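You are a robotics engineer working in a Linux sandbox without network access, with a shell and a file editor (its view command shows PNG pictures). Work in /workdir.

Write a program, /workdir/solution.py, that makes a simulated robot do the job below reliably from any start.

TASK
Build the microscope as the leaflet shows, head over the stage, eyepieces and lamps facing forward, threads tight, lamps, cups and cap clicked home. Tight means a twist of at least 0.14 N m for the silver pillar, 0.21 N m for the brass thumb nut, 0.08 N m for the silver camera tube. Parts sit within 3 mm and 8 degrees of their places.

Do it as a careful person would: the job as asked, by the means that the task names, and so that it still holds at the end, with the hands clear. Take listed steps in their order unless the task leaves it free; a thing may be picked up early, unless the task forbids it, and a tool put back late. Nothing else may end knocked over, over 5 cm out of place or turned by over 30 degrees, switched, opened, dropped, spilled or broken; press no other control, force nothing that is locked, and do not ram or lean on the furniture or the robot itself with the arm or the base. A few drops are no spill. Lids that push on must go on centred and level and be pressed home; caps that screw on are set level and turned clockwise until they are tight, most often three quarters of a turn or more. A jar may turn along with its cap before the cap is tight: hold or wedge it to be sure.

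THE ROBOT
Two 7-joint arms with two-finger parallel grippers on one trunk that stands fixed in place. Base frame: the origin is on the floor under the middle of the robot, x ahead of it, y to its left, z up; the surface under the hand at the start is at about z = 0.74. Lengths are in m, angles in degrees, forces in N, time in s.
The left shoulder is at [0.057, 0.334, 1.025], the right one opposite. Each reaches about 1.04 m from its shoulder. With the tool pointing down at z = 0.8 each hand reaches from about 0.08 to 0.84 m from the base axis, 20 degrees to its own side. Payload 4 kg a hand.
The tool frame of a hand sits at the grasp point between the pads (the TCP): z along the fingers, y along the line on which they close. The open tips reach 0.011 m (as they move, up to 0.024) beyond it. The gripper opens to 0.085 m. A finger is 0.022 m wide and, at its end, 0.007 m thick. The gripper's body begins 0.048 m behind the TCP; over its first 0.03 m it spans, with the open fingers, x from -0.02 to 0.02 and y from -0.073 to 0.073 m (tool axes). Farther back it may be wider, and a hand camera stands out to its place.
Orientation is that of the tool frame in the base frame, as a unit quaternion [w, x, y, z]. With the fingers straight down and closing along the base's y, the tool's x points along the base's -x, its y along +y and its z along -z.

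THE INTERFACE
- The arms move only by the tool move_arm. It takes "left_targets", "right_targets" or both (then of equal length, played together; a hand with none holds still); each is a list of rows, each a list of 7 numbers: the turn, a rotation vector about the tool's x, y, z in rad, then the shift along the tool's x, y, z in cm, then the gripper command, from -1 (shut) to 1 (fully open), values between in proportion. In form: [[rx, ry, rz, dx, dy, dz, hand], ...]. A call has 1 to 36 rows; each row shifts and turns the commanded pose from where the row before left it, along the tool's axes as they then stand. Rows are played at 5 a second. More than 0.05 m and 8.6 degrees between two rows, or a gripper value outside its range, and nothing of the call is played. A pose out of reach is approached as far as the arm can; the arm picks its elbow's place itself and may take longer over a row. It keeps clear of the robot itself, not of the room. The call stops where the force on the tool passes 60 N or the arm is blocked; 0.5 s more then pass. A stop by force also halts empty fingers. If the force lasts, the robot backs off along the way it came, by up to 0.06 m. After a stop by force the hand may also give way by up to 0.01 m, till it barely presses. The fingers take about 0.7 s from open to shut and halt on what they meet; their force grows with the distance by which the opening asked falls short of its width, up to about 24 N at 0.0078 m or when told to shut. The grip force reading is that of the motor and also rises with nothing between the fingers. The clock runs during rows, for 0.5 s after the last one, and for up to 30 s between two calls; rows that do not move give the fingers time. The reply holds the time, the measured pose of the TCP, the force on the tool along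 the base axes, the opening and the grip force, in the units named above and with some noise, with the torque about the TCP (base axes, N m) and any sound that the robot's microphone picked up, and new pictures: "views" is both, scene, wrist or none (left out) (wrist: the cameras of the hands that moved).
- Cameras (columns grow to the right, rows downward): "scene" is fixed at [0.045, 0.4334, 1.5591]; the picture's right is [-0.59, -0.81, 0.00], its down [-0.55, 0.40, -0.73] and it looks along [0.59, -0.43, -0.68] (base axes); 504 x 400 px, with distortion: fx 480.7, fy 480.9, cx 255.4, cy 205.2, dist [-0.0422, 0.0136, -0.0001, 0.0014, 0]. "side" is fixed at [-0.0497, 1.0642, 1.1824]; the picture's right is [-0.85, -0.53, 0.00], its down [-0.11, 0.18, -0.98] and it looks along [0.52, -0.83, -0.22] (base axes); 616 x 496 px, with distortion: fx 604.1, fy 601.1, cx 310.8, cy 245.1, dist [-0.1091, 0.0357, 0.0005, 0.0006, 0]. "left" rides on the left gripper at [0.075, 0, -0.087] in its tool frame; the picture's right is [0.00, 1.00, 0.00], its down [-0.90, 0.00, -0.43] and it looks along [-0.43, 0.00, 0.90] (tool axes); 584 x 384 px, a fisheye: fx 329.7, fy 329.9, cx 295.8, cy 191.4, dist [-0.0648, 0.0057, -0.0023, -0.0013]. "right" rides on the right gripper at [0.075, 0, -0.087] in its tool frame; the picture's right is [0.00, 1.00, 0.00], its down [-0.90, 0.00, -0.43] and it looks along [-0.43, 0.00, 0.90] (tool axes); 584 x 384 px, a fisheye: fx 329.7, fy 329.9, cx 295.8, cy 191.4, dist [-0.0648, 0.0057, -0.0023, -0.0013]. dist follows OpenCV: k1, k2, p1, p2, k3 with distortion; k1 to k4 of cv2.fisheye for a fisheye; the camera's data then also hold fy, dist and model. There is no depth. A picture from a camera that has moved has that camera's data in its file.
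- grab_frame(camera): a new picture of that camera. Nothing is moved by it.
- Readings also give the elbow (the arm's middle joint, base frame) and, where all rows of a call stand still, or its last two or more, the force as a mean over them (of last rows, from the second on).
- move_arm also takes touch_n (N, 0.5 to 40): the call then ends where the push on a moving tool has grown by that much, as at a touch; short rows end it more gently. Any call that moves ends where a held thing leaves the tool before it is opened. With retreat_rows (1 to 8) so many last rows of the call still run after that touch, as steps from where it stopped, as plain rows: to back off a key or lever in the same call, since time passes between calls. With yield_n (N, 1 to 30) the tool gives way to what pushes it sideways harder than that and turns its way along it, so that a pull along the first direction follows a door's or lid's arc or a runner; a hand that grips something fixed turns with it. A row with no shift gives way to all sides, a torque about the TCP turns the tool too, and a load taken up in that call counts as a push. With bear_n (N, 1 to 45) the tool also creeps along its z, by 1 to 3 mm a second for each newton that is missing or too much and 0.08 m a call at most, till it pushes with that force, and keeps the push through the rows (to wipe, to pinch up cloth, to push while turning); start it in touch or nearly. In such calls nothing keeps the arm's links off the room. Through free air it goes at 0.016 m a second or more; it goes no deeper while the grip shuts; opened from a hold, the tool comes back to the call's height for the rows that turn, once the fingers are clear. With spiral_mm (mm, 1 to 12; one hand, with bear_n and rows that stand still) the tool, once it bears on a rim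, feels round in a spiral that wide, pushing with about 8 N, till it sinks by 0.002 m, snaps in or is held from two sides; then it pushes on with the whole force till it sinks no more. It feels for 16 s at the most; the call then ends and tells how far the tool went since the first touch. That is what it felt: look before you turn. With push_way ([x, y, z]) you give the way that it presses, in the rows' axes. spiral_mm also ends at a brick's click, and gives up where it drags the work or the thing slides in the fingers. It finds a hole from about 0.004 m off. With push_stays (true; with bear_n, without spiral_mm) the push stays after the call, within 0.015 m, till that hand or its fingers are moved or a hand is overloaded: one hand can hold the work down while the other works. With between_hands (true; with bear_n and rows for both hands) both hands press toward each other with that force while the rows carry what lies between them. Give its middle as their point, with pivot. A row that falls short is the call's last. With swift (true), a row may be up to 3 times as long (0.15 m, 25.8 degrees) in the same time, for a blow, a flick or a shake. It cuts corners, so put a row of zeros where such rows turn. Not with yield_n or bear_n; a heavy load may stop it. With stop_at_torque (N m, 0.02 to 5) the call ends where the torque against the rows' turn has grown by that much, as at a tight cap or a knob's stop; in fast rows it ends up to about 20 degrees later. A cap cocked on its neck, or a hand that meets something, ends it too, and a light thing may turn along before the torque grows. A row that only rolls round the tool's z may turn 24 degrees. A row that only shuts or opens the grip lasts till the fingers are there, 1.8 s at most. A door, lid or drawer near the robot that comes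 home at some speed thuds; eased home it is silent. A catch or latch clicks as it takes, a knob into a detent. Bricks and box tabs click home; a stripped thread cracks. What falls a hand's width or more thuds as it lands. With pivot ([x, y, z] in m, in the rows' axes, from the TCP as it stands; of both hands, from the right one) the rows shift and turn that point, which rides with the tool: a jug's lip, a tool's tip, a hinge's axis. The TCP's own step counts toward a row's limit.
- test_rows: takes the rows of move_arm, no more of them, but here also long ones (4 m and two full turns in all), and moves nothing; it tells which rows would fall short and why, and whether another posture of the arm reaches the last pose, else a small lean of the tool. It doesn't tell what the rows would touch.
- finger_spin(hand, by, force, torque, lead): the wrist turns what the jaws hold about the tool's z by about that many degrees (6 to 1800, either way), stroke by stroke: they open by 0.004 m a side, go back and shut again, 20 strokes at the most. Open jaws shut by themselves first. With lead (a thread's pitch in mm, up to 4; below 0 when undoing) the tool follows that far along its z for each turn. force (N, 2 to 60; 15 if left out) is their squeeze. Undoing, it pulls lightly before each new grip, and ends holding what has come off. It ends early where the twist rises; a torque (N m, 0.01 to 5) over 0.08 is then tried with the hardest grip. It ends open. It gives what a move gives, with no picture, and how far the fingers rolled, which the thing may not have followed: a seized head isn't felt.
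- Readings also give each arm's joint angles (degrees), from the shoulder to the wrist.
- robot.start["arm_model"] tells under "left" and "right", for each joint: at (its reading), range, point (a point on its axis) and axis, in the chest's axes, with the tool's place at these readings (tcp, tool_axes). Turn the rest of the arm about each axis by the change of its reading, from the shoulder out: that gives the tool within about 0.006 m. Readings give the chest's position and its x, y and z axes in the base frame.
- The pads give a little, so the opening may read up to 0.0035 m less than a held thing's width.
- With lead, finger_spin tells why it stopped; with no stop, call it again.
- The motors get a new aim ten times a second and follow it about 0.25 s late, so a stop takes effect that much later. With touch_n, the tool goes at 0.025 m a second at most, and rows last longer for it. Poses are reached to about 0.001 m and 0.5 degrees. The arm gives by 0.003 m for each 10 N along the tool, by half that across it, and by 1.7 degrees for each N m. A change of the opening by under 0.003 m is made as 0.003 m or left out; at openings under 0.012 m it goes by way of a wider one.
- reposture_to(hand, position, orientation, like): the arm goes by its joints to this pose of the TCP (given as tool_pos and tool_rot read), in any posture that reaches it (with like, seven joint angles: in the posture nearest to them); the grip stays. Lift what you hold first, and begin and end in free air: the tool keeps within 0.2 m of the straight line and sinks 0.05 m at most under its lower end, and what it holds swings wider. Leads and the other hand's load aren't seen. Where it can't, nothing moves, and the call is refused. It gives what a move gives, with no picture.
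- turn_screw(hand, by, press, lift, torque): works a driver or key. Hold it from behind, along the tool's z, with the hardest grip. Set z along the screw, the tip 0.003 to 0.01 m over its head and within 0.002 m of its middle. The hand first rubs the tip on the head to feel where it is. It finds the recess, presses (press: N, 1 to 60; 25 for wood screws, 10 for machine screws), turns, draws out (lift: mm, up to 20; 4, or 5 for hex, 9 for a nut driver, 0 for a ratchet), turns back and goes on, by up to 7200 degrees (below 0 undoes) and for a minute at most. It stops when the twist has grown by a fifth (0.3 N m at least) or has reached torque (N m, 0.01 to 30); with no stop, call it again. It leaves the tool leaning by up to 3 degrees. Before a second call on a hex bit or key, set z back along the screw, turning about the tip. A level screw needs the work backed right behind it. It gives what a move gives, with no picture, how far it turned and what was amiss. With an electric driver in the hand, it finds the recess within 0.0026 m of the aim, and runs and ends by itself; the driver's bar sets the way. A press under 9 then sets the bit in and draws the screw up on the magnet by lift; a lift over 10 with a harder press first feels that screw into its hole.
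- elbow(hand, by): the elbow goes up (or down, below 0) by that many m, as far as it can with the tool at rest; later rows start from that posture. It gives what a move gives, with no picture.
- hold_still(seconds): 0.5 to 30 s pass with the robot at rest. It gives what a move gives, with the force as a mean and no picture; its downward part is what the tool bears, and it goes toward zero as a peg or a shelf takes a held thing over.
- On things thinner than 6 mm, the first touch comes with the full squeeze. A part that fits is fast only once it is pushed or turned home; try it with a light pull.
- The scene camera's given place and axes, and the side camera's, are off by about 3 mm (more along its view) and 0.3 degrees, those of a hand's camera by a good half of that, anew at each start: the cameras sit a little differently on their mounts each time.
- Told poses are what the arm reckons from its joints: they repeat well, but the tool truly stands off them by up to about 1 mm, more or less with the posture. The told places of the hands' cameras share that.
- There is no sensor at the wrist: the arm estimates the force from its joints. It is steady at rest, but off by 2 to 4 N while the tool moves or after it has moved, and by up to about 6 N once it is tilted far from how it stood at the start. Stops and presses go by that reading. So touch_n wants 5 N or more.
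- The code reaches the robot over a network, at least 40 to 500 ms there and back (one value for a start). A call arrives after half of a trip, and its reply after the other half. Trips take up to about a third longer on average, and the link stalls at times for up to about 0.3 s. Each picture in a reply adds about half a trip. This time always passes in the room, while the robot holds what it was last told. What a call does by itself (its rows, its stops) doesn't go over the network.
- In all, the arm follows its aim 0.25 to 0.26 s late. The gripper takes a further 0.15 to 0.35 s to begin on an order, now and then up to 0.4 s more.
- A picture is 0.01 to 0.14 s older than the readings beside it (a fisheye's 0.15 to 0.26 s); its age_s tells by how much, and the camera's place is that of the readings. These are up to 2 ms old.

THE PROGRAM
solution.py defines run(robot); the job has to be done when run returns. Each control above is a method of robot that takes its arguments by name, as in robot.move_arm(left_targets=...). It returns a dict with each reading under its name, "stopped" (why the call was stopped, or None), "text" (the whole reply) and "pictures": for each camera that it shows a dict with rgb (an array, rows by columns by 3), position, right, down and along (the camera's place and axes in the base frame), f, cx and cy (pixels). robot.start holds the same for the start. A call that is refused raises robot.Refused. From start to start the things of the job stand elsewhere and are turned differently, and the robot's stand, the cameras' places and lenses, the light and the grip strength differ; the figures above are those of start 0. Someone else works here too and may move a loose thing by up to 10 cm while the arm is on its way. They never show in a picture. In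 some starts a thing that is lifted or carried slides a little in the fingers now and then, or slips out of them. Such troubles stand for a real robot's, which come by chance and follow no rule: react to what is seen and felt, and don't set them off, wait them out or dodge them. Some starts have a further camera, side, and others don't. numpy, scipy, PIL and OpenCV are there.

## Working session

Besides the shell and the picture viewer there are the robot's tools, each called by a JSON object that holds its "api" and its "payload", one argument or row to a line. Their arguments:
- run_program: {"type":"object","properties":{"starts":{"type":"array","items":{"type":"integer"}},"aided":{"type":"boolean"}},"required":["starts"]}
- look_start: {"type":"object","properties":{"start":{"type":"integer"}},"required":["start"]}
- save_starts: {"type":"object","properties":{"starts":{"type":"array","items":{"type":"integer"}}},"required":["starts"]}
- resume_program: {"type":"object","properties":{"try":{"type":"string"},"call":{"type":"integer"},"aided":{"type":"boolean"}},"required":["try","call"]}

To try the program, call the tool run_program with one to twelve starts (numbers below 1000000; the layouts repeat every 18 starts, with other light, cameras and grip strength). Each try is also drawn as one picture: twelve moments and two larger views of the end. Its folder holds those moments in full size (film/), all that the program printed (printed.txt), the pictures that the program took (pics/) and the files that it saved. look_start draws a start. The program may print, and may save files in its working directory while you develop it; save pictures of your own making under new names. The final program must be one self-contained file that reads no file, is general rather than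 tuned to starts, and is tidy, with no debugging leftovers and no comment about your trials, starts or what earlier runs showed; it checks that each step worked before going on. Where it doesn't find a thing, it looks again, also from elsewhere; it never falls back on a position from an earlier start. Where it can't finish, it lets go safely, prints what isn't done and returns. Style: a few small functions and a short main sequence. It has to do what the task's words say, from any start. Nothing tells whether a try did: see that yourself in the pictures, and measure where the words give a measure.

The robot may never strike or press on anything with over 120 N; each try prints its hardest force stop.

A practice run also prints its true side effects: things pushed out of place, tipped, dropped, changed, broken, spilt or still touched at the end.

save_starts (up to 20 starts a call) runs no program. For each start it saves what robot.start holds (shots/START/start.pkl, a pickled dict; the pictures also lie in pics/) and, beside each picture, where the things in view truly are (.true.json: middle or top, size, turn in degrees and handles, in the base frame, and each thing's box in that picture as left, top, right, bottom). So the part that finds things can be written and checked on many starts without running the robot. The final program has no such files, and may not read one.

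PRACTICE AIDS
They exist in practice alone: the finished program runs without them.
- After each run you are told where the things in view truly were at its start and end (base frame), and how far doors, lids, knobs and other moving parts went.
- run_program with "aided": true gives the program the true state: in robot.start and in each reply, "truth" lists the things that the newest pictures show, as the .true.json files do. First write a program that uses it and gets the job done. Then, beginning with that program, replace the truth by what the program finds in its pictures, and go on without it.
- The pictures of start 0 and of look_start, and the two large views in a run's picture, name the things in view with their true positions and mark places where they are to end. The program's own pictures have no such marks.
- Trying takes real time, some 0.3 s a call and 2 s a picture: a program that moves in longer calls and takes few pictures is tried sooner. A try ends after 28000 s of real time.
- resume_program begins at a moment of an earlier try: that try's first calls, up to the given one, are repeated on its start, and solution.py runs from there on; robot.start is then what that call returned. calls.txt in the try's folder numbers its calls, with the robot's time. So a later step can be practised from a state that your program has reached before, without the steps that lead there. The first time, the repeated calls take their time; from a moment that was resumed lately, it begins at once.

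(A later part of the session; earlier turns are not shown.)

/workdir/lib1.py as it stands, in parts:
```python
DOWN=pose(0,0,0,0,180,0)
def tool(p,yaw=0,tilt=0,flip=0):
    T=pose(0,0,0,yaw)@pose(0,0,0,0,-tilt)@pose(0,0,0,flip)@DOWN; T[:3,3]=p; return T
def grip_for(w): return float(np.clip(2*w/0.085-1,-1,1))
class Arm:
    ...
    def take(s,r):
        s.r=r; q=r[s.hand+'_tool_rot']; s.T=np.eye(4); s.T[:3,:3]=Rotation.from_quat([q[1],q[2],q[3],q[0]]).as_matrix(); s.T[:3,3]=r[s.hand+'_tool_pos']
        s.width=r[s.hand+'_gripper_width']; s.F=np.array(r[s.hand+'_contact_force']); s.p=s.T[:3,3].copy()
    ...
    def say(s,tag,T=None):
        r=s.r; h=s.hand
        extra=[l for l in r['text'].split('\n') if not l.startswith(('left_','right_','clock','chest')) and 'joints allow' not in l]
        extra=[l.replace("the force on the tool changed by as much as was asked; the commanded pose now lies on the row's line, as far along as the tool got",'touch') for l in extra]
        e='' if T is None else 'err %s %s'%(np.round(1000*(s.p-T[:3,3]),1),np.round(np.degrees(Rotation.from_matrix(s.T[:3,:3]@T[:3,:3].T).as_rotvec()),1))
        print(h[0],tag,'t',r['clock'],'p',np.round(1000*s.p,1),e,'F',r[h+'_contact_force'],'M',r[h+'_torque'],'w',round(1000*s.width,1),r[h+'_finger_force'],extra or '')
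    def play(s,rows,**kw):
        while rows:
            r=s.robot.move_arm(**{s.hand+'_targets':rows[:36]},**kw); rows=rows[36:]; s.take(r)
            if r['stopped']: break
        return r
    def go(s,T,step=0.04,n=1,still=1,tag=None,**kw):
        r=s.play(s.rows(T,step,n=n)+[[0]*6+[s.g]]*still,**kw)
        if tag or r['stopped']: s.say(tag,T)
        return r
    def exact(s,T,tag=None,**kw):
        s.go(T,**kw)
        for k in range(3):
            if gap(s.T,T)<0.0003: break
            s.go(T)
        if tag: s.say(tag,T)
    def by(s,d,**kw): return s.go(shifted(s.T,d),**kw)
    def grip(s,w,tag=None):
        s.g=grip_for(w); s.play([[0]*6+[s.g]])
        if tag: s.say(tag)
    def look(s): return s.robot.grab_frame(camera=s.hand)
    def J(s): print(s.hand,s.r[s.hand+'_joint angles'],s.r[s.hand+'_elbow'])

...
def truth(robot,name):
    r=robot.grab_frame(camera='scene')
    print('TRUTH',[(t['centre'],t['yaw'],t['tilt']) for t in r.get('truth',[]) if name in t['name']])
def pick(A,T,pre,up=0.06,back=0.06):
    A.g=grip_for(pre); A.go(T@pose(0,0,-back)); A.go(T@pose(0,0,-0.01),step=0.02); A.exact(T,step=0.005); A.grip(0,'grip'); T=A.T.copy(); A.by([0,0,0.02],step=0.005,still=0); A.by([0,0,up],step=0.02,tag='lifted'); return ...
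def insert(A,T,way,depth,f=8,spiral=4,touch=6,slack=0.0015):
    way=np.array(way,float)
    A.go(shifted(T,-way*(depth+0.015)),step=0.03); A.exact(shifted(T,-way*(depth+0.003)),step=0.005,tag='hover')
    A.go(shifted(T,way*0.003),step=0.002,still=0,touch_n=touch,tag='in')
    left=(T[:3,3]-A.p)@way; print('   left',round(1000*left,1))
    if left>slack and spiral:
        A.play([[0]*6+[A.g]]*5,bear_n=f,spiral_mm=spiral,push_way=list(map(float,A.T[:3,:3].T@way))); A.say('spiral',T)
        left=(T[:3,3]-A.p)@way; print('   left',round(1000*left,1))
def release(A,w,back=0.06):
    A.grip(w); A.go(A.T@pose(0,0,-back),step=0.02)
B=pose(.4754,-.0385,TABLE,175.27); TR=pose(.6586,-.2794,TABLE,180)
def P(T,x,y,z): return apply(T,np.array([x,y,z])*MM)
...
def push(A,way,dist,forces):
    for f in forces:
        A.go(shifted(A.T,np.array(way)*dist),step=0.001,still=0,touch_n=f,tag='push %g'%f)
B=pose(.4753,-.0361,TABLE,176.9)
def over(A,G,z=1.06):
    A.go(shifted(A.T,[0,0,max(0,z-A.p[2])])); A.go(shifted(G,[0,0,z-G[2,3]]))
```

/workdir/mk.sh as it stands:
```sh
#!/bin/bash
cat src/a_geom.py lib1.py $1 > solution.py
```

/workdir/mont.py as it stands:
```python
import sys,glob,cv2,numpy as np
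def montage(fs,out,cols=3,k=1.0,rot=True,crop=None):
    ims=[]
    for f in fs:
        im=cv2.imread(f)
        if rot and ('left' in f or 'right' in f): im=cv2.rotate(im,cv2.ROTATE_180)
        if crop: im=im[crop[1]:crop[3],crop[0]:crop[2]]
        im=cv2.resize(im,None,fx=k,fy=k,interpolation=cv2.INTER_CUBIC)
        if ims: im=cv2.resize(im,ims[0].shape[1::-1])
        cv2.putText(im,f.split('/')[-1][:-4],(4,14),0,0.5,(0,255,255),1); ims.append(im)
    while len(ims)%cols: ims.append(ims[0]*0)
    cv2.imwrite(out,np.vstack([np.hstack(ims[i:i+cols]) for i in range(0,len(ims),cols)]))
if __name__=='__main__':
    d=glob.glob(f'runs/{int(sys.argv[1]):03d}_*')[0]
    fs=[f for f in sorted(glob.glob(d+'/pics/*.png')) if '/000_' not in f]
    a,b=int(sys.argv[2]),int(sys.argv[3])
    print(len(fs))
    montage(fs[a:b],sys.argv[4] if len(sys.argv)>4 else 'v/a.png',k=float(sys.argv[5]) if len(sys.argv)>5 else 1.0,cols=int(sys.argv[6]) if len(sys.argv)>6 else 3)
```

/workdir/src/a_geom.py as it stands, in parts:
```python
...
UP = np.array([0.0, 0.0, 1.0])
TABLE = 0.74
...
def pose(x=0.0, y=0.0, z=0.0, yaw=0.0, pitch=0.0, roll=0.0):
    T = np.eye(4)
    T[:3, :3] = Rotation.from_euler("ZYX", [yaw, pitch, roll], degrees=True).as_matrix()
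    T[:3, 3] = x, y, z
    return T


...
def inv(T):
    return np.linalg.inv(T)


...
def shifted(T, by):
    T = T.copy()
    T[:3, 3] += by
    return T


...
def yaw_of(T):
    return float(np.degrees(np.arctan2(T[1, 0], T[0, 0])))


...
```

```bash
cd /workdir; cat > e9.py <<'EOF'
def run(robot):
    L,R=Arm(robot,'left'),Arm(robot,'right'); R.g=grip_for(0.045); L.g=grip_for(0.04)
    H=pose(.4361,-.0269,TABLE+.101,173.2); HN=B@pose(.04,0,.101)
    L.by([0,0,0.05]); L.go(tool([0.45,0.15,1.06],190)); L.go(tool([0.45,0.2,1.06],263.2)); L.J()
    L.g=grip_for(0.078)
    T=tool(P(H,0,-28,104),263.2,90,0); L.go(shifted(T@pose(0,0,-0.12),[0,0,0.02])); L.J(); L.look()
    L.exact(T@pose(0,0,-0.05)); L.go(T,step=0.004,touch_n=6,tag='beside'); L.grip(0,'hold'); truth(robot,'head'); T=L.T.copy()
    L.exact(HN@inv(H)@T,step=0.001,n=6,tag='squared'); truth(robot,'head'); truth(robot,'focus'); L.look(); L.J()
    H=HN
    G=tool(P(H,-11,0,118+49),-150); over(R,G,1.07); R.J(); R.look(); R.exact(G,step=0.005,tag='around')
    for k in range(4):
        r=robot.finger_spin(hand='right',by=1800,force=20,torque=0.14,lead=1.0); R.take(r); R.say('spin'); R.J(); L.take(r); L.say('holding')
        truth(robot,'head'); truth(robot,'focus')
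        if r['stopped']: break
    R.g=grip_for(0.045); R.by([0,0,0.06]); R.look()
    y=yaw_of(R.T@inv(DOWN)); print('yaw',y); j=R.r['right_joint angles'][6]
    for k in range(3): R.go(R.T@pose(0,0,0,(0-j)/3))
    R.J()
    print('camera')
    T=tool([.560,-.322,TABLE+.05],-177); over(R,T,1.07); pick(R,T,0.065); R.look()
    G=tool(P(H,-11,0,147+50),-177); over(R,G,1.09); insert(R,G,-UP,0.0185); R.look(); truth(robot,'green'); release(R,0.055,0.05); truth(robot,'green'); R.look()
    E=H@pose(.035,.032,.147,0,35)@pose(0,0,-.020); way=-E[:3,2]
    print('eyepiece')
    T=tool([.5435,-.1787,TABLE+.053],-183); over(R,T,1.07); pick(R,T,0.05); R.look()
    G=E@tool([0,0,.053],0); R.by([0,0,0.2]); R.go(G@pose(0,0,-0.06)); R.J(); insert(R,G,way,0.02); R.look(); truth(robot,'eyepiece'); release(R,0.042,0.06); truth(robot,'eyepiece'); R.look()
    print('cup')
    T=tool([.4833,-.2054,TABLE+.027],-183); R.go(shifted(T,[0,0,0.25])); pick(R,T,0.055); R.look()
    G=E@tool([0,0,.044+.027],0); R.by([0,0,0.22]); R.go(G@pose(0,0,-0.06)); insert(R,G,way,0.006,spiral=0); R.look()
    push(R,way,0.012,(10,15,20)); R.look(); release(R,0.046,0.06); R.look(); truth(robot,'head'); L.take(R.r); L.say('holding')
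    release(L,0.078,0.1); truth(robot,'head'); truth(robot,'focus'); L.look()
EOF
./mk.sh e9.py
```

```text
(no output)
```

{"api": "resume_program", "payload": {
  "try": "012_start9",
  "call": 416,
  "aided": true
}}

```text
start 9: the program ran to its end; ended at 1204 s after 129 calls; force stops 0; side effects: none; picture: runs/013_start9/film.png
truly, at the start (base frame, m): microscope base middle [0.475, -0.039, 0.761], turned -95.0 degrees; black stage plate middle [0.658, -0.205, 0.759], turned -90.0 degrees; stage clip middle [0.733, -0.19, 0.768], turned -90.0 degrees; stage clip middle [0.733, -0.24, 0.768], turned -90.0 degrees; blue spacer sleeve middle [0.756, -0.005, 0.787], turned -141.0 degrees; red thrust ring middle [0.658, -0.28, 0.758], turned -90.0 degrees; focus arm middle [0.543, 0.183, 0.765], turned 34.0 degrees; steel washer middle [0.658, -0.35, 0.757], turned -90.0 degrees; microscope head middle [0.558, 0.391, 0.818], turned 26.0 degrees; green eyepiece camera middle [0.56, -0.322, 0.766], turned 58.0 degrees; eyepiece middle [0.543, -0.179, 0.765], turned -91.0 degrees; eyepiece middle [0.929, -0.3, 0.765], turned 45.0 degrees; spot lamp middle [0.743, -0.3, 0.805], turned -90.0 degrees; spot lamp middle [0.743, -0.36, 0.805], turned -90.0 degrees; silver pillar middle [0.697, 0.185, 0.837], turned -94.0 degrees; brass thumb nut middle [0.461, -0.418, 0.747], turned 111.0 degrees
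truly, at the end (base frame, m): microscope base middle [0.475, -0.036, 0.761], turned -93.0 degrees; black stage plate middle [0.435, -0.034, 0.765], turned -93.0 degrees; stage clip middle [0.465, -0.016, 0.766], turned -93.0 degrees; stage clip middle [0.462, -0.055, 0.766], turned -94.0 degrees; blue spacer sleeve middle [0.55, -0.04, 0.817], turned -176.0 degrees; red thrust ring middle [0.55, -0.041, 0.867], turned -91.0 degrees; focus arm middle [0.486, -0.036, 0.893], turned -94.0 degrees; steel washer middle [0.55, -0.041, 0.92], turned -91.0 degrees; microscope head middle [0.427, -0.032, 0.918], turned -94.0 degrees; green eyepiece camera middle [0.56, -0.322, 0.766], turned 58.0 degrees; eyepiece middle [0.543, -0.179, 0.765], turned -91.0 degrees; eyepiece middle [0.929, -0.3, 0.765], turned 45.0 degrees; spot lamp middle [0.47, 0.02, 0.773], turned -130.0 degrees; spot lamp middle [0.461, -0.102, 0.804], turned -93.0 degrees; brass thumb nut middle [0.55, -0.041, 0.929], turned -19.0 degrees; black end cap middle [0.55, -0.041, 0.947], turned 80.0 degrees
] w 0.0 22.2 ['right hand out of reach, approached as far as the arm can: row 1 (row 1: joint 6, 7 at its end (1 is at the shoulder); short by 0.004 m and 7.0 degrees)']
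r in t 1153.5 p [ 417.3 -150.8 1036.3] err [ 35.8 -87.7  23.7] [-46.   -7.9 121.5] F [-0.8, 1.6, -1.9] M [-0.18, -0.16, -0.25] w 0.0 21.8 
   left -6.8
TRUTH [([0.56, -0.322, 0.766], 58.0, 0), ([0.543, -0.179, 0.765], -91.0, 0), ([0.929, -0.3, 0.765], 45.0, 0)]
TRUTH [([0.56, -0.322, 0.766], 58.0, 0), ([0.543, -0.179, 0.765], -91.0, 0), ([0.929, -0.3, 0.765], 45.0, 0)]
cup
r grip t 1167.4 p [ 407.7 -183.7 1033.4]  F [-0.4, 2.8, -1.1] M [-0.26, -0.01, -0.3] w 0.0 22.2 
r lifted t 1169.5 p [ 406.1 -187.1 1047.1] err [  0.1  -1.5 -53.3] [-0.   0.   0.5] F [-1.0, 1.7, -3.0] M [-0.02, -0.1, -0.35] w 0.0 22.2 ['right hand out of reach, approached as far as the arm can: row 1 (row 1: joint 6, 7 at its end (1 is at the shoulder); short by 0.009 m and 0.0 degrees)']
r hover t 1175.3 p [ 402.3 -190.2 1048.2] err [  38.  -128.1   11.1] [-44.1  -7.8 111.9] F [-1.8, 2.1, -1.2] M [-0.18, -0.25, -0.3] w 0.0 23.0 ['right hand out of reach, approached as far as the arm can: row 1 (row 1: joint 6, 7 at its end (1 is at the shoulder); short by 0.009 m and 7.0 degrees)']
r in t 1189.9 p [ 341.4 -230.7 1002.7] err [ -29.8 -168.2  -24.6] [-27.5 -13.9  77.2] F [-1.2, 3.7, -2.1] M [-0.28, -0.17, -0.49] w 0.0 22.5 
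   left -11.3
r push 10 t 1192.3 p [ 343.3 -230.4  999. ] err [-5.   0.7  6.1] [0.3 0.8 0.1] F [-0.8, 4.9, -1.3] M [-0.52, -0.18, -0.6] w 0.0 22.1 ['right hand out of reach, approached as far as the arm can: row 8 (row 8: joint 4, 6, 7 at its end (1 is at the shoulder); short by 0.003 m and 1.0 degrees)']
r push 15 t 1194.9 p [ 345.9 -230.3  994.9] err [-4.3  0.5  5.7] [0.1 0.6 0. ] F [-0.7, 2.8, -1.7] M [-0.23, -0.18, -0.54] w 0.0 22.6 ['right hand out of reach, approached as far as the arm can: row 8 (row 8: joint 4, 6, 7 at its end (1 is at the shoulder); short by 0.003 m and 1.0 degrees)']
r push 20 t 1197.1 p [ 348.1 -230.9  989.9] err [-4.7 -0.2  4.8] [0.5 0.3 0.5] F [-1.7, 3.6, -1.9] M [-0.26, -0.33, -0.62] w 0.0 23.2 ['right hand out of reach, approached as far as the arm can: row 8 (row 8: joint 4, 6, 7 at its end (1 is at the shoulder); short by 0.003 m and 1.0 degrees)']
TRUTH [([0.427, -0.034, 0.919], -94.0, 2)]
l holding t 1200.3 p [436.7  -6.8 942.9]  F [3.0, 0.0, 1.5] M [0.01, -0.12, -0.36] w 56.1 26.2 
TRUTH [([0.427, -0.032, 0.918], -94.0, 0)]
TRUTH [([0.486, -0.036, 0.893], -94.0, 0)]
```

```bash
cd /workdir; head -24 runs/013_start9/printed.txt | cut -c1-250; python - <<'EOF'
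import mont,glob
fs=[f for f in sorted(glob.glob('runs/013_start9/pics/*.png'))]
keep=[f for f in fs if 'scene' not in f]+[f for f in fs if 'scene' in f][2::3]
mont.montage(keep,'v/a.png',cols=5,k=0.55)
EOF
```

```text
left [26.9, 14.1, 11.7, 87.7, -3.3, 78.6, -98.0] [0.1549, 0.2878, 1.433]
left [-15.9, 55.6, -4.2, 107.1, -69.8, 92.8, -17.4] [0.3921, 0.43, 1.2627]
l beside t 966.7 p [4.389e+02 4.000e-01 9.451e+02] err [-0.5 -0.5  0.1] [-0.   0.   0.1] F [2.7, 0.3, 1.0] M [0.42, -0.17, -0.2] w 78.1 0.0 
l hold t 968.6 p [4.392e+02 7.000e-01 9.443e+02]  F [1.1, -0.4, 0.3] M [0.11, -0.25, 0.04] w 58.9 27.8 
TRUTH [([0.429, -0.028, 0.919], -93.0, 1)]
l squared t 974.2 p [437.5  -6.4 944.3] err [ 0.8 -0.2  0. ] [ 0.2 -0.2  0. ] F [7.1, 3.0, 2.2] M [-0.14, -0.62, 0.14] w 57.3 22.7 
TRUTH [([0.428, -0.035, 0.919], -92.0, 2)]
TRUTH [([0.487, -0.037, 0.893], -94.0, 0)]
left [-3.6, 57.3, -10.4, 115.2, -87.6, 81.1, -7.9] [0.412, 0.3579, 1.2529]
right [31.4, 24.7, -9.5, 70.6, 3.9, 85.1, -10.5] [0.212, -0.2439, 1.408]
r around t 985.9 p [ 446.5  -35.  1007.7] err [ 0.2 -0.5 -0.3] [ 0.3 -0.3 -0.1] F [-0.8, 1.2, -0.5] M [-0.13, -0.09, -0.23] w 45.0 0.0 
r spin t 1054.3 p [ 446.3  -37.6 1006.8]  F [-0.2, 1.2, -1.5] M [-0.1, 0.0, -0.11] w 44.3 0.1 ['fingers rolled: 920.0', 'strokes: 6']
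right [75.7, 38.8, 71.4, 82.1, -36.8, 84.8, -175.2] [0.1361, -0.0719, 1.349]
l holding t 1054.3 p [436.6  -7.4 942.8]  F [6.6, -1.3, 0.9] M [0.07, -0.44, -0.24] w 56.4 26.6 ['fingers rolled: 920.0', 'strokes: 6']
TRUTH [([0.427, -0.035, 0.919], -94.0, 1)]
TRUTH [([0.486, -0.037, 0.894], -93.0, 0)]
r spin t 1081.1 p [ 446.8  -37.9 1007.3]  F [-1.4, 1.4, -0.2] M [-0.28, -0.17, -0.19] w 44.3 0.1 ['fingers rolled: 144.0', 'strokes: 3', 'stopped: the twist at the wrist rose to the torque asked for']
right [62.2, 29.6, 42.3, 80.8, -20.5, 78.0, -108.8] [0.165, -0.1461, 1.3889]
l holding t 1081.1 p [436.6  -7.4 942.8]  F [7.0, -1.1, 1.8] M [0.36, -0.59, -0.12] w 56.1 26.1 ['fingers rolled: 144.0', 'strokes: 3', 'stopped: the twist at the wrist rose to the torque asked for']
TRUTH [([0.427, -0.035, 0.919], -94.0, 1)]
TRUTH [([0.486, -0.037, 0.893], -93.0, 0)]
yaw 90.4030043524492
right [74.4, 58.4, 111.4, 73.1, -62.7, 117.3, -175.1] [0.171, 0.0141, 1.2409]
camera
```

View /workdir/v/a.png

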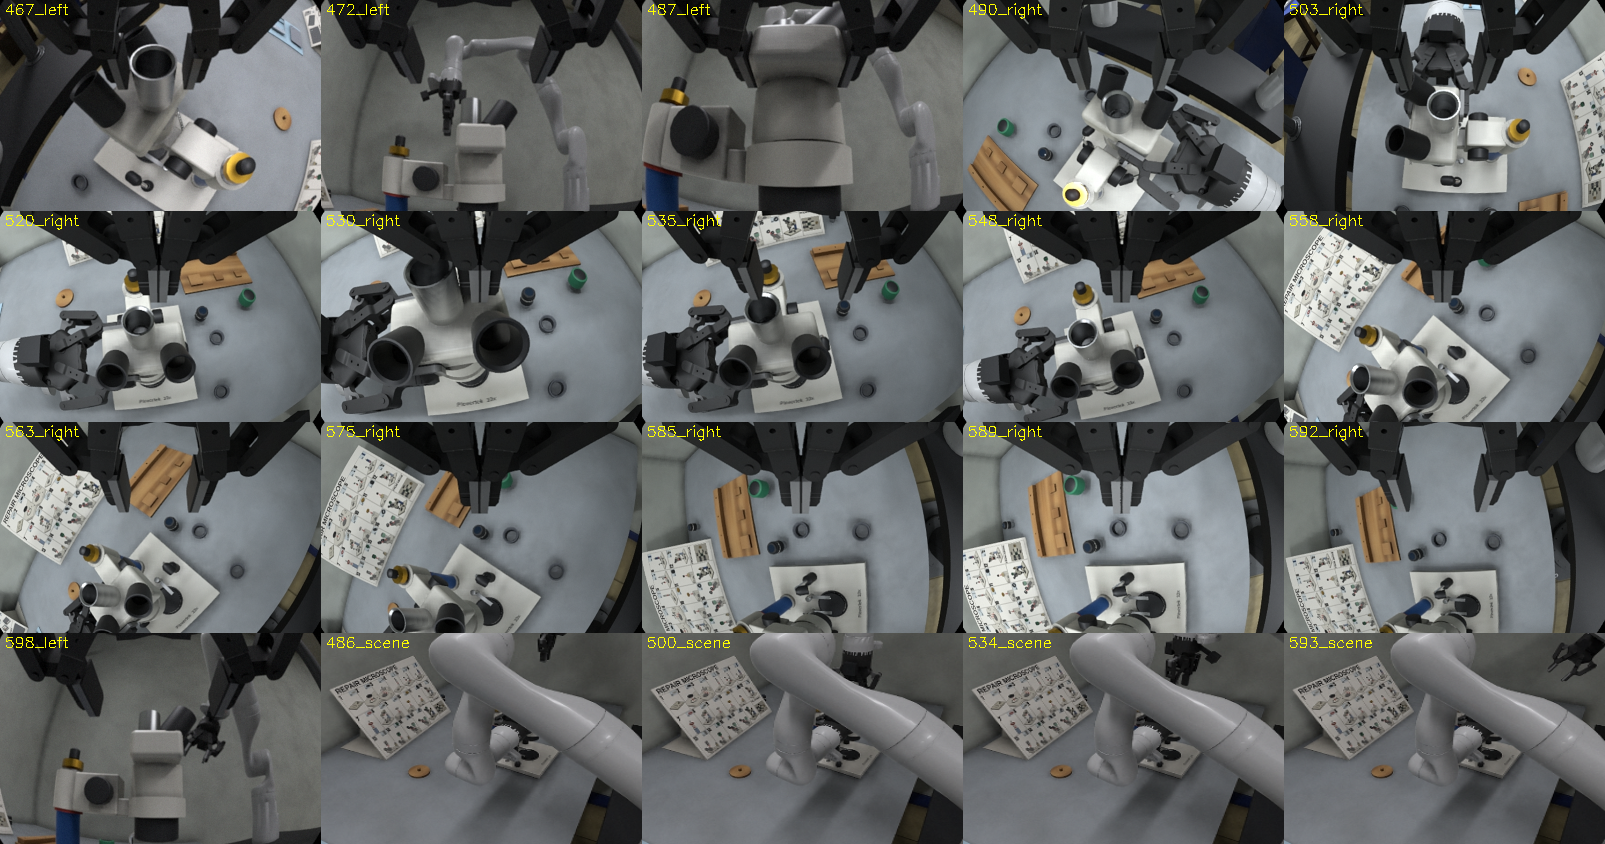

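```bash
cd /workdir; awk '$2>1080 && $2<1087' runs/013_start9/calls.txt; cat > e10.py <<'EOF'
def curve(R,steps):
    R.grip(0,'grip')
    for d in steps:
        R.play([[0,0,np.radians(d),0,0,0,-1]]+[[0]*6+[-1]]*4)
        print('  roll',d,'yaw',round(yaw_of(R.T@inv(DOWN)),1),'Mz',R.r['right_torque'][2],'w',R.width)
def run(robot):
    L,R=Arm(robot,'left'),Arm(robot,'right'); R.g=grip_for(0.045); L.g=-1
    H=B@pose(.04,0,.101)
    print('tube curve'); curve(R,[0,2,2,2,2,-4,-4])
    R.grip(0.045); R.by([0,0,0.06]); R.go(tool(R.p,-177)); R.J()
    print('camera')
    T=tool([.560,-.322,TABLE+.05],-177); over(R,T,1.07); pick(R,T,0.065); R.look()
    H=shifted(H,[0,-0.001,0])
    G=tool(P(H,-11,0,147+50),-177); over(R,G,1.09); insert(R,G,-UP,0.0185); R.look(); truth(robot,'green'); release(R,0.055,0.05); truth(robot,'green'); R.look()
    E=H@pose(.035,.032,.147,0,35)@pose(0,0,-.020); way=-E[:3,2]
    print('eyepiece')
    T=tool([.5435,-.1787,TABLE+.053],-183); over(R,T,1.07); pick(R,T,0.05); R.look()
    G=E@tool([0,0,.053],0); R.by([0,0,0.2]); R.go(G@pose(0,0,-0.06)); R.J(); insert(R,G,way,0.02); R.look(); truth(robot,'eyepiece'); release(R,0.042,0.06); truth(robot,'eyepiece'); R.look()
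    print('cup')
    T=tool([.4833,-.2054,TABLE+.027],-183); R.go(shifted(T,[0,0,0.25])); pick(R,T,0.055); R.look()
    G=E@tool([0,0,.044+.027],0); R.by([0,0,0.22]); R.go(G@pose(0,0,-0.06)); insert(R,G,way,0.006,spiral=0); R.look()
    push(R,way,0.012,(10,15,20)); R.look(); release(R,0.046,0.06); R.look(); truth(robot,'head'); L.take(R.r); L.say('holding')
    R.by([0,0,0.05]); G=tool(P(B,-75,0,182+26.4),-177); R.g=grip_for(0.045); over(R,G,1.1); R.exact(G,step=0.01)
    print('nut curve'); truth(robot,'nut'); curve(R,[0,2,2,2,2,2,2,2,2]); truth(robot,'nut'); curve(R,[-3]*12); truth(robot,'nut')
EOF
./mk.sh e10.py
```

```text
446 1081.1 s finger_spin
447 1081.2 s grab_frame
448 1081.4 s grab_frame
449 1082.8 s move_arm
450 1082.9 s grab_frame
451 1084.8 s move_arm
452 1086.6 s move_arm
```

{"api": "resume_program", "payload": {
  "try": "013_start9",
  "call": 446,
  "aided": true
}}

```text
start 9: the program ran to its end; ended at 1267 s after 122 calls; force stops 0; side effects: sc nut is still touched; sc head is still touched; picture: runs/014_start9/film.png
truly, at the start (base frame, m): microscope base middle [0.475, -0.039, 0.761], turned -95.0 degrees; black stage plate middle [0.658, -0.205, 0.759], turned -90.0 degrees; stage clip middle [0.733, -0.19, 0.768], turned -90.0 degrees; stage clip middle [0.733, -0.24, 0.768], turned -90.0 degrees; blue spacer sleeve middle [0.756, -0.005, 0.787], turned -141.0 degrees; red thrust ring middle [0.658, -0.28, 0.758], turned -90.0 degrees; focus arm middle [0.543, 0.183, 0.765], turned 34.0 degrees; steel washer middle [0.658, -0.35, 0.757], turned -90.0 degrees; microscope head middle [0.558, 0.391, 0.818], turned 26.0 degrees; green eyepiece camera middle [0.56, -0.322, 0.766], turned 58.0 degrees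; eyepiece middle [0.543, -0.179, 0.765], turned -91.0 degrees; eyepiece middle [0.929, -0.3, 0.765], turned 45.0 degrees; spot lamp middle [0.743, -0.3, 0.805], turned -90.0 degrees; spot lamp middle [0.743, -0.36, 0.805], turned -90.0 degrees; silver pillar middle [0.697, 0.185, 0.837], turned -94.0 degrees; brass thumb nut middle [0.461, -0.418, 0.747], turned 111.0 degrees
truly, at the end (base frame, m): microscope base middle [0.475, -0.036, 0.761], turned -93.0 degrees; black stage plate middle [0.435, -0.034, 0.765], turned -93.0 degrees; stage clip middle [0.464, -0.016, 0.766], turned -93.0 degrees; stage clip middle [0.462, -0.055, 0.766], turned -94.0 degrees; blue spacer sleeve middle [0.55, -0.04, 0.817], turned -176.0 degrees; focus arm middle [0.487, -0.037, 0.893], turned -93.0 degrees; steel washer middle [0.55, -0.04, 0.92], turned -89.0 degrees; microscope head middle [0.427, -0.034, 0.918], turned -94.0 degrees; green eyepiece camera middle [0.446, -0.036, 1.012], turned 60.0 degrees; eyepiece middle [0.395, -0.064, 0.991], turned -93.0 degrees; eyepiece middle [0.929, -0.3, 0.765], turned 45.0 degrees; spot lamp middle [0.47, 0.02, 0.773], turned -130.0 degrees; spot lamp middle [0.461, -0.102, 0.804], turned -93.0 degrees; brass thumb nut middle [0.55, -0.041, 0.929], turned 8.0 degrees; black end cap middle [0.55, -0.041, 0.947], turned 80.0 degrees; silver camera tube middle [0.446, -0.036, 0.983], turned -72.0 degrees
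 1), ([0.396, -0.065, 0.992], -92.0, 35), ([0.929, -0.3, 0.765], 45.0, 0)]
TRUTH [([0.446, -0.037, 1.013], 60.0, 1), ([0.395, -0.065, 0.991], -92.0, 35), ([0.929, -0.3, 0.765], 45.0, 0)]
cup
r grip t 1193.5 p [ 483.5 -206.   766.9]  F [0.1, 1.2, -0.8] M [-0.25, 0.08, -0.2] w 30.7 27.1 
r lifted t 1196.5 p [ 483.5 -206.1  846.8] err [-0.1 -0.1 -0.6] [ 0.   0.  -0.1] F [0.0, 1.6, -1.7] M [-0.2, 0.0, -0.2] w 30.7 28.2 
r hover t 1206.6 p [ 364.   -64.  1037.4] err [-0.3 -0.9  0.3] [ 0.2 -0.1 -0.3] F [-0.9, 3.2, 0.3] M [-0.37, 0.03, -0.42] w 36.3 28.1 
r in t 1208.8 p [ 369.5  -62.9 1029.9] err [-1.7  0.6  2.6] [-0.3 -0.2  0.1] F [-2.0, 3.0, 1.5] M [-0.35, -0.01, -0.48] w 36.3 28.5 ['stopped in row 7 (right hand): touch']
   left 0.1
r push 10 t 1211.1 p [ 369.6  -62.9 1029.8] err [-6.8  0.4  9.7] [0. 0. 0.] F [-2.7, 3.2, 1.5] M [-0.41, -0.11, -0.48] w 36.3 27.9 ['stopped in row 7 (right hand): touch']
r push 15 t 1213.6 p [ 369.6  -62.7 1029.7] err [-6.9  0.6  9.7] [0. 0. 0.] F [-2.3, 2.9, 1.6] M [-0.35, -0.11, -0.44] w 36.3 27.0 ['stopped in row 9 (right hand): touch']
r push 20 t 1216.6 p [ 371.7  -62.6 1026.7] err [-4.8  0.5  6.8] [ 0.   0.1 -0. ] F [-12.6, 0.0, 15.7] M [-0.31, 0.01, -0.26] w 36.3 28.3 ['heard: snap']
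TRUTH [([0.427, -0.034, 0.918], -94.0, 0)]
l holding t 1220.0 p [437.2  -5.4 941.2]  F [1.8, -0.4, 0.2] M [0.17, -0.54, -0.16] w 56.1 25.8 
nut curve
TRUTH [([0.55, -0.041, 0.929], -18.0, 0)]
r grip t 1231.7 p [550.1 -40.5 948.8]  F [0.0, -1.2, -0.5] M [-0.17, 0.05, -0.16] w 31.6 27.7 
  roll 0 yaw -176.9 Mz -0.15 w 0.0316
  roll 2 yaw -178.7 Mz -0.13 w 0.0313
  roll 2 yaw 179.2 Mz -0.09 w 0.0313
  roll 2 yaw 177.4 Mz -0.07 w 0.0307
  roll 2 yaw 175.3 Mz -0.06 w 0.0307
  roll 2 yaw 173.5 Mz -0.02 w 0.0307
  roll 2 yaw 171.4 Mz -0.03 w 0.0307
  roll 2 yaw 169.6 Mz 0.09 w 0.0307
  roll 2 yaw 167.5 Mz -0.07 w 0.0307
TRUTH [([0.55, -0.041, 0.928], -27.0, 0)]
r grip t 1247.2 p [550.3 -40.6 948.6]  F [-0.6, 0.5, -0.5] M [-0.18, -0.03, -0.11] w 30.7 28.2 
  roll -3 yaw 169.9 Mz -0.29 w 0.0307
  roll -3 yaw 172.8 Mz -0.34 w 0.0307
  roll -3 yaw 175.6 Mz -0.4 w 0.0307
  roll -3 yaw 178.9 Mz -0.32 w 0.0307
  roll -3 yaw -178.2 Mz -0.31 w 0.0307
  roll -3 yaw -175.1 Mz -0.34 w 0.0307
  roll -3 yaw -172.0 Mz -0.37 w 0.0307
  roll -3 yaw -169.2 Mz -0.38 w 0.0307
  roll -3 yaw -166.2 Mz -0.27 w 0.0307
  roll -3 yaw -163.0 Mz -0.19 w 0.0307
  roll -3 yaw -160.3 Mz -0.26 w 0.0307
  roll -3 yaw -157.0 Mz -0.27 w 0.0307
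TRUTH [([0.55, -0.041, 0.929], 8.0, 0)]
```

```bash
cd /workdir; head -42 runs/014_start9/printed.txt | cut -c1-250; python - <<'EOF'
import mont,glob
fs=[f for f in sorted(glob.glob('runs/014_start9/pics/*.png'))]
keep=[f for f in fs if 'scene' not in f][2:]
mont.montage(keep,'v/a.png',cols=4,k=0.65)
EOF
```

```text
tube curve
r grip t 1082.5 p [ 446.8  -37.7 1007.2]  F [-2.0, 1.6, 0.2] M [-0.32, -0.17, -0.19] w 28.8 28.0 
  roll 0 yaw 90.3 Mz -0.2 w 0.0288
  roll 2 yaw 88.9 Mz -0.05 w 0.0288
  roll 2 yaw 86.8 Mz -0.06 w 0.0288
  roll 2 yaw 85.2 Mz 0.09 w 0.0291
  roll 2 yaw 83.5 Mz 0.31 w 0.0291
  roll -4 yaw 86.4 Mz -0.39 w 0.0291
  roll -4 yaw 90.5 Mz -0.37 w 0.0291
right [50.6, 24.6, 22.0, 72.2, -8.8, 84.8, -26.7] [0.177, -0.1962, 1.406]
camera
r grip t 1113.1 p [ 560.  -322.2  789.7]  F [-0.5, 2.9, -1.6] M [-0.37, 0.07, -0.14] w 43.1 27.7 
r lifted t 1116.3 p [ 560.1 -322.4  869.8] err [ 0.4 -0.4 -0.3] [0. 0. 0.] F [-1.5, 1.6, -1.8] M [-0.27, -0.26, -0.2] w 43.1 27.6 
r hover t 1125.4 p [ 446.3  -35.4 1059.3] err [-0.   0.1 -0.2] [ 0.1  0.1 -0.1] F [-1.0, 0.6, -1.3] M [-0.08, -0.08, -0.17] w 43.1 27.1 
r in t 1127.4 p [ 446.7  -36.4 1052.3] err [ 0.4 -0.9 17.3] [ 0.1  0.  -0.1] F [0.1, 1.3, -1.1] M [-0.31, -0.12, -0.32] w 43.1 27.5 ['stopped in row 7 (right hand): touch']
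   left 14.3
r spiral t 1145.7 p [ 446.1  -36.1 1036.2] err [-0.2 -0.6 -1.8] [-0.1 -0.1  1.4] F [-2.4, -1.4, 6.5] M [-0.2, -0.06, -0.28] w 43.1 27.7 ['the right tool went since the first touch: [-0.0003, -0.0003, -0.0002]']
   left -1.8
TRUTH [([0.446, -0.036, 1.013], 60.0, 0)]
TRUTH [([0.446, -0.037, 1.013], 60.0, 1)]
eyepiece
r grip t 1162.3 p [ 543.4 -179.3  793. ]  F [-0.8, -0.1, -1.4] M [-0.07, -0.02, -0.25] w 28.8 27.8 
r lifted t 1165.4 p [ 542.9 -178.9  873.2] err [-0.7 -0.3 -0.3] [0. 0. 0.] F [-1.0, 0.5, -0.9] M [-0.03, -0.12, -0.17] w 28.8 27.8 
right [72.8, 1.0, 4.7, 112.6, 38.4, 59.9, -89.0] [0.0669, -0.3238, 1.445]
r hover t 1175.2 p [ 366.8  -63.5 1034.1] err [ 0.2 -0.2  0.2] [0.2 0.3 0.2] F [-0.7, 2.1, -0.5] M [-0.25, -0.09, -0.31] w 28.8 27.3 
r in t 1178.8 p [ 379.9  -64.2 1014.8] err [-1.6 -0.1  2.2] [ 0.  -0.2 -0. ] F [-0.1, 2.6, 1.7] M [-0.33, 0.16, -0.41] w 28.8 28.4 ['stopped in row 14 (right hand): touch']
   left -0.3
TRUTH [([0.446, -0.037, 1.013], 61.0, 1), ([0.396, -0.065, 0.992], -92.0, 35), ([0.929, -0.3, 0.765], 45.0, 0)]
TRUTH [([0.446, -0.037, 1.013], 60.0, 1), ([0.395, -0.065, 0.991], -92.0, 35), ([0.929, -0.3, 0.765], 45.0, 0)]
cup
r grip t 1193.5 p [ 483.5 -206.   766.9]  F [0.1, 1.2, -0.8] M [-0.25, 0.08, -0.2] w 30.7 27.1 
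r lifted t 1196.5 p [ 483.5 -206.1  846.8] err [-0.1 -0.1 -0.6] [ 0.   0.  -0.1] F [0.0, 1.6, -1.7] M [-0.2, 0.0, -0.2] w 30.7 28.2 
r hover t 1206.6 p [ 364.   -64.  1037.4] err [-0.3 -0.9  0.3] [ 0.2 -0.1 -0.3] F [-0.9, 3.2, 0.3] M [-0.37, 0.03, -0.42] w 36.3 28.1 
r in t 1208.8 p [ 369.5  -62.9 1029.9] err [-1.7  0.6  2.6] [-0.3 -0.2  0.1] F [-2.0, 3.0, 1.5] M [-0.35, -0.01, -0.48] w 36.3 28.5 ['stopped in row 7 (right hand): touch']
   left 0.1
r push 10 t 1211.1 p [ 369.6  -62.9 1029.8] err [-6.8  0.4  9.7] [0. 0. 0.] F [-2.7, 3.2, 1.5] M [-0.41, -0.11, -0.48] w 36.3 27.9 ['stopped in row 7 (right hand): touch']
r push 15 t 1213.6 p [ 369.6  -62.7 1029.7] err [-6.9  0.6  9.7] [0. 0. 0.] F [-2.3, 2.9, 1.6] M [-0.35, -0.11, -0.44] w 36.3 27.0 ['stopped in row 9 (right hand): touch']
r push 20 t 1216.6 p [ 371.7  -62.6 1026.7] err [-4.8  0.5  6.8] [ 0.   0.1 -0. ] F [-12.6, 0.0, 15.7] M [-0.31, 0.01, -0.26] w 36.3 28.3 ['heard: snap']
TRUTH [([0.427, -0.034, 0.918], -94.0, 0)]
l holding t 1220.0 p [437.2  -5.4 941.2]  F [1.8, -0.4, 0.2] M [0.17, -0.54, -0.16] w 56.1 25.8 
nut curve
TRUTH [([0.55, -0.041, 0.929], -18.0, 0)]
```

View /workdir/v/a.png

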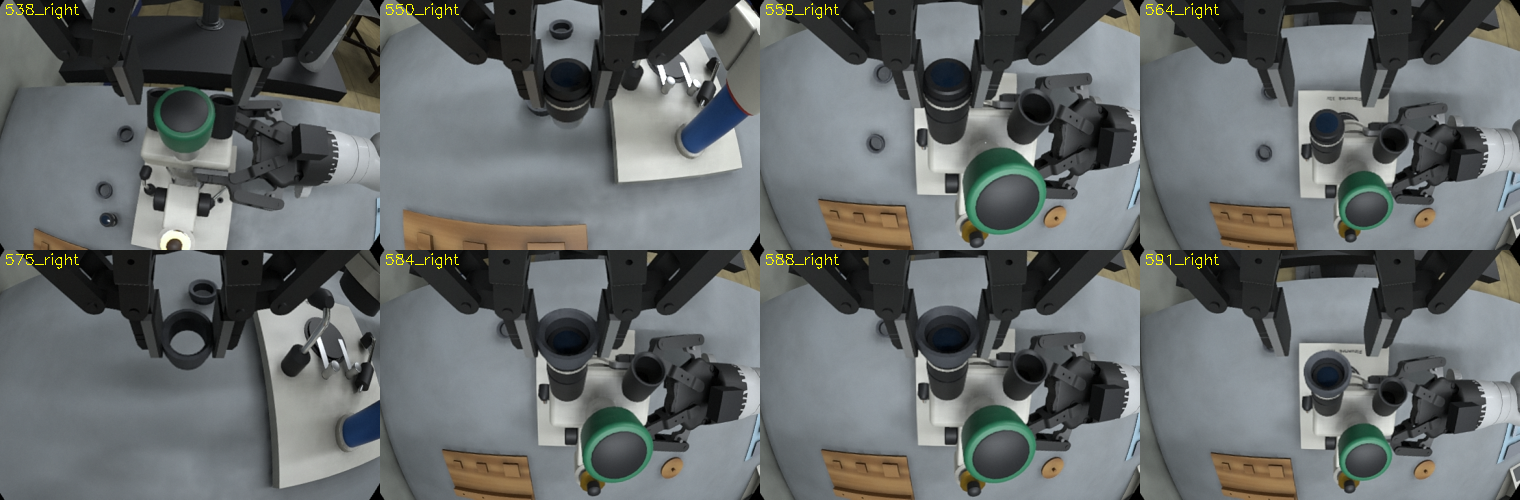

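```bash
cd /workdir; python -c "
import mont
mont.montage(['runs/014_start9/pics/%s_right.png'%k for k in (575,584,588,591)],'v/a.png',cols=4,k=2.4,crop=(220,50,370,230))"
cat > e11.py <<'EOF'
def mz(robot,A,n=12):
    v=[]
    for k in range(n): A.take(robot.hold_still(seconds=0.5)); v.append(A.r[A.hand+'_torque'][2])
    return '%.3f +- %.3f'%(np.mean(v),np.std(v))
def tr(robot,name):
    r=robot.grab_frame(camera='right'); return [(t['centre'][2],t['yaw']) for t in r.get('truth',[]) if name in t['name']]
def curve(robot,R,name,steps,shut=True):
    if shut: R.grip(0)
    for d in steps:
        r=R.play([[0,0,np.radians(d/2),0,0,0,R.g]]*2+[[0]*6+[R.g]]*2)
        print('  roll',d,'yaw',round(yaw_of(R.T@inv(DOWN)),1),'Mz',mz(robot,R),'w',R.width,tr(robot,name) if shut else '',r.get('heard',''))
def run(robot):
    R=Arm(robot,'right'); R.g=grip_for(0.045)
    print('air'); curve(robot,R,'nut',[0,10,10,-10,-10],False)
    print('nut'); curve(robot,R,'nut',[0,-10,-10,-10,-10,10,10,10,10,10,10,10,10,10,10,10,10])
    R.grip(0.045)
    for t in (0.3,0.4,0.5,0.7,1.0,1.4):
        r=robot.finger_spin(hand='right',by=200,force=30,torque=t,lead=1.25); R.take(r); R.say('spin %g'%t); print(tr(robot,'nut'),tr(robot,'focus'),tr(robot,'base'))
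EOF
./mk.sh e11.py; awk '$2>1228 && $2<1233' runs/014_start9/calls.txt
```

```text
541 1228.8 s move_arm
542 1229.8 s move_arm
543 1229.9 s grab_frame
544 1231.7 s move_arm
```

View /workdir/v/a.png

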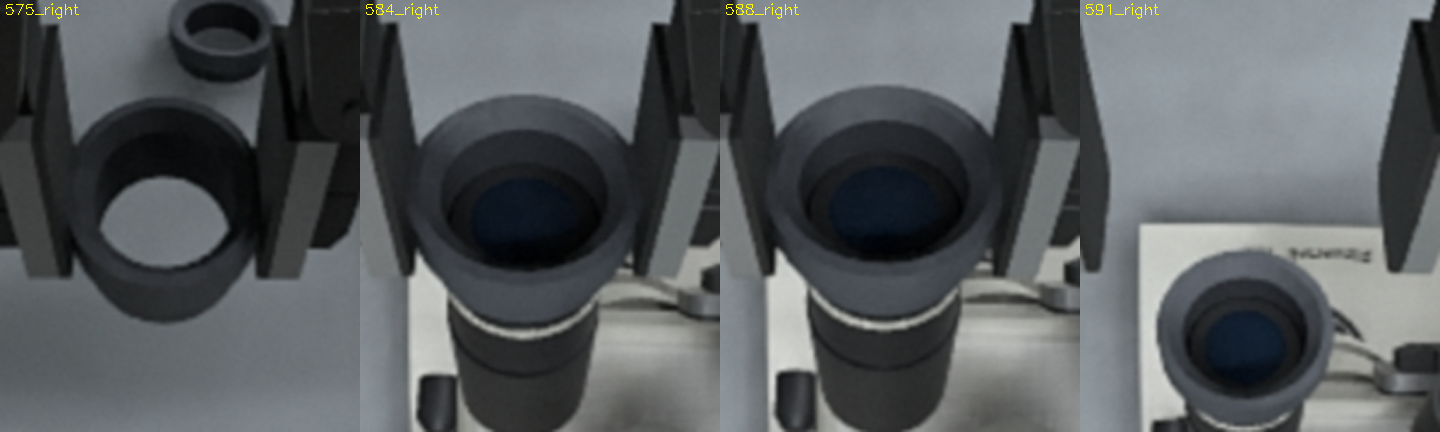

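{"api": "resume_program", "payload": {
  "try": "014_start9",
  "call": 543,
  "aided": true
}}

```text
start 9: the program ran to its end; ended at 1685 s after 329 calls; force stops 0; side effects: sc head is still touched; picture: runs/015_start9/film.png
truly, at the start (base frame, m): microscope base middle [0.475, -0.039, 0.761], turned -95.0 degrees; black stage plate middle [0.658, -0.205, 0.759], turned -90.0 degrees; stage clip middle [0.733, -0.19, 0.768], turned -90.0 degrees; stage clip middle [0.733, -0.24, 0.768], turned -90.0 degrees; blue spacer sleeve middle [0.756, -0.005, 0.787], turned -141.0 degrees; red thrust ring middle [0.658, -0.28, 0.758], turned -90.0 degrees; focus arm middle [0.543, 0.183, 0.765], turned 34.0 degrees; steel washer middle [0.658, -0.35, 0.757], turned -90.0 degrees; microscope head middle [0.558, 0.391, 0.818], turned 26.0 degrees; green eyepiece camera middle [0.56, -0.322, 0.766], turned 58.0 degrees; eyepiece middle [0.543, -0.179, 0.765], turned -91.0 degrees; eyepiece middle [0.929, -0.3, 0.765], turned 45.0 degrees; spot lamp middle [0.743, -0.3, 0.805], turned -90.0 degrees; spot lamp middle [0.743, -0.36, 0.805], turned -90.0 degrees; silver pillar middle [0.697, 0.185, 0.837], turned -94.0 degrees; brass thumb nut middle [0.461, -0.418, 0.747], turned 111.0 degrees
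truly, at the end (base frame, m): microscope base middle [0.475, -0.036, 0.761], turned -93.0 degrees; black stage plate middle [0.435, -0.034, 0.765], turned -93.0 degrees; stage clip middle [0.465, -0.016, 0.766], turned -93.0 degrees; stage clip middle [0.462, -0.055, 0.766], turned -94.0 degrees; blue spacer sleeve middle [0.551, -0.04, 0.817], turned -176.0 degrees; red thrust ring middle [0.551, -0.041, 0.867], turned -91.0 degrees; focus arm middle [0.487, -0.037, 0.893], turned -93.0 degrees; steel washer middle [0.55, -0.041, 0.92], turned -95.0 degrees; microscope head middle [0.427, -0.034, 0.918], turned -94.0 degrees; green eyepiece camera middle [0.446, -0.035, 1.012], turned 60.0 degrees; eyepiece middle [0.395, -0.064, 0.991], turned -94.0 degrees; eyepiece middle [0.929, -0.3, 0.765], turned 45.0 degrees; spot lamp middle [0.47, 0.02, 0.773], turned -130.0 degrees; spot lamp middle [0.461, -0.102, 0.804], turned -93.0 degrees; brass thumb nut middle [0.55, -0.041, 0.928], turned -87.0 degrees; black end cap middle [0.55, -0.041, 0.947], turned 80.0 degrees
005 w 0.0459  
  roll -10 yaw 173.1 Mz -0.214 +- 0.006 w 0.0459  
  roll -10 yaw -177.0 Mz -0.143 +- 0.005 w 0.0459  
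nut
  roll 0 yaw -177.0 Mz -0.199 +- 0.009 w 0.0316 [(0.929, -18.0)] 
  roll -10 yaw -167.1 Mz -0.198 +- 0.015 w 0.0316 [(0.929, -7.0)] 
  roll -10 yaw -157.0 Mz -0.327 +- 0.012 w 0.0316 [(0.929, 3.0)] 
  roll -10 yaw -147.0 Mz -0.212 +- 0.011 w 0.0316 [(0.929, 13.0)] 
  roll -10 yaw -136.9 Mz -0.221 +- 0.011 w 0.0316 [(0.929, 23.0)] 
  roll 10 yaw -146.6 Mz -0.232 +- 0.025 w 0.0307 [(0.929, 18.0)] 
  roll 10 yaw -156.7 Mz -0.180 +- 0.012 w 0.0307 [(0.929, 8.0)] 
  roll 10 yaw -166.7 Mz -0.160 +- 0.016 w 0.0307 [(0.929, -2.0)] 
  roll 10 yaw -176.6 Mz -0.013 +- 0.014 w 0.0307 [(0.929, -12.0)] 
  roll 10 yaw 173.2 Mz -0.123 +- 0.014 w 0.0307 [(0.929, -22.0)] 
  roll 10 yaw 163.4 Mz -0.026 +- 0.014 w 0.0307 [(0.928, -31.0)] 
  roll 10 yaw 153.7 Mz -0.106 +- 0.024 w 0.0307 [(0.928, -41.0)] 
  roll 10 yaw 143.6 Mz -0.075 +- 0.024 w 0.0307 [(0.928, -50.0)] 
  roll 10 yaw 133.6 Mz -0.147 +- 0.018 w 0.0313 [(0.928, -60.0)] 
  roll 10 yaw 123.4 Mz -0.158 +- 0.023 w 0.0313 [(0.928, -70.0)] 
  roll 10 yaw 113.5 Mz -0.005 +- 0.027 w 0.0313 [(0.928, -79.0)] 
  roll 10 yaw 103.6 Mz -0.113 +- 0.018 w 0.0319 [(0.928, -80.0)] 
r spin 0.3 t 1573.9 p [550.1 -40.4 948.8]  F [-0.4, 1.3, -0.3] M [-0.26, 0.0, -0.09] w 48.4 0.0 ['fingers rolled: 17.0', 'strokes: 2', 'stopped: the twist at the wrist rose to the torque asked for']
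[(0.928, -81.0)] [(0.893, -93.0)] [(0.761, -93.0)]
r spin 0.4 t 1587.2 p [550.1 -40.4 948.9]  F [-0.8, 1.2, -1.2] M [-0.32, -0.08, -0.21] w 47.1 0.0 ['fingers rolled: 1.0', 'strokes: 2', 'stopped: the twist at the wrist rose to the torque asked for']
[(0.928, -84.0)] [(0.893, -93.0)] [(0.761, -93.0)]
r spin 0.5 t 1611.7 p [550.  -39.1 948.4]  F [0.0, 0.9, -1.1] M [-0.08, 0.06, -0.08] w 47.1 0.1 ['fingers rolled: 200.0', 'strokes: 2']
[(0.928, -86.0)] [(0.893, -93.0)] [(0.761, -93.0)]
r spin 0.7 t 1632.4 p [549.8 -40.9 948.8]  F [-0.3, 0.5, -1.2] M [-0.05, -0.05, -0.16] w 48.0 0.1 ['fingers rolled: 200.0', 'strokes: 2']
[(0.928, -86.0)] [(0.893, -93.0)] [(0.761, -93.0)]
r spin 1 t 1663.5 p [550.4 -40.5 949.5]  F [-0.2, 2.0, -0.3] M [-0.23, -0.06, -0.17] w 47.1 0.2 ['fingers rolled: 200.0', 'strokes: 3']
[(0.928, -87.0)] [(0.893, -93.0)] [(0.761, -93.0)]
r spin 1.4 t 1684.3 p [549.9 -40.3 949.6]  F [-0.9, 1.3, -1.3] M [-0.15, -0.16, -0.17] w 47.1 0.1 ['fingers rolled: 200.0', 'strokes: 3']
[(0.928, -87.0)] [(0.893, -93.0)] [(0.761, -93.0)]
```

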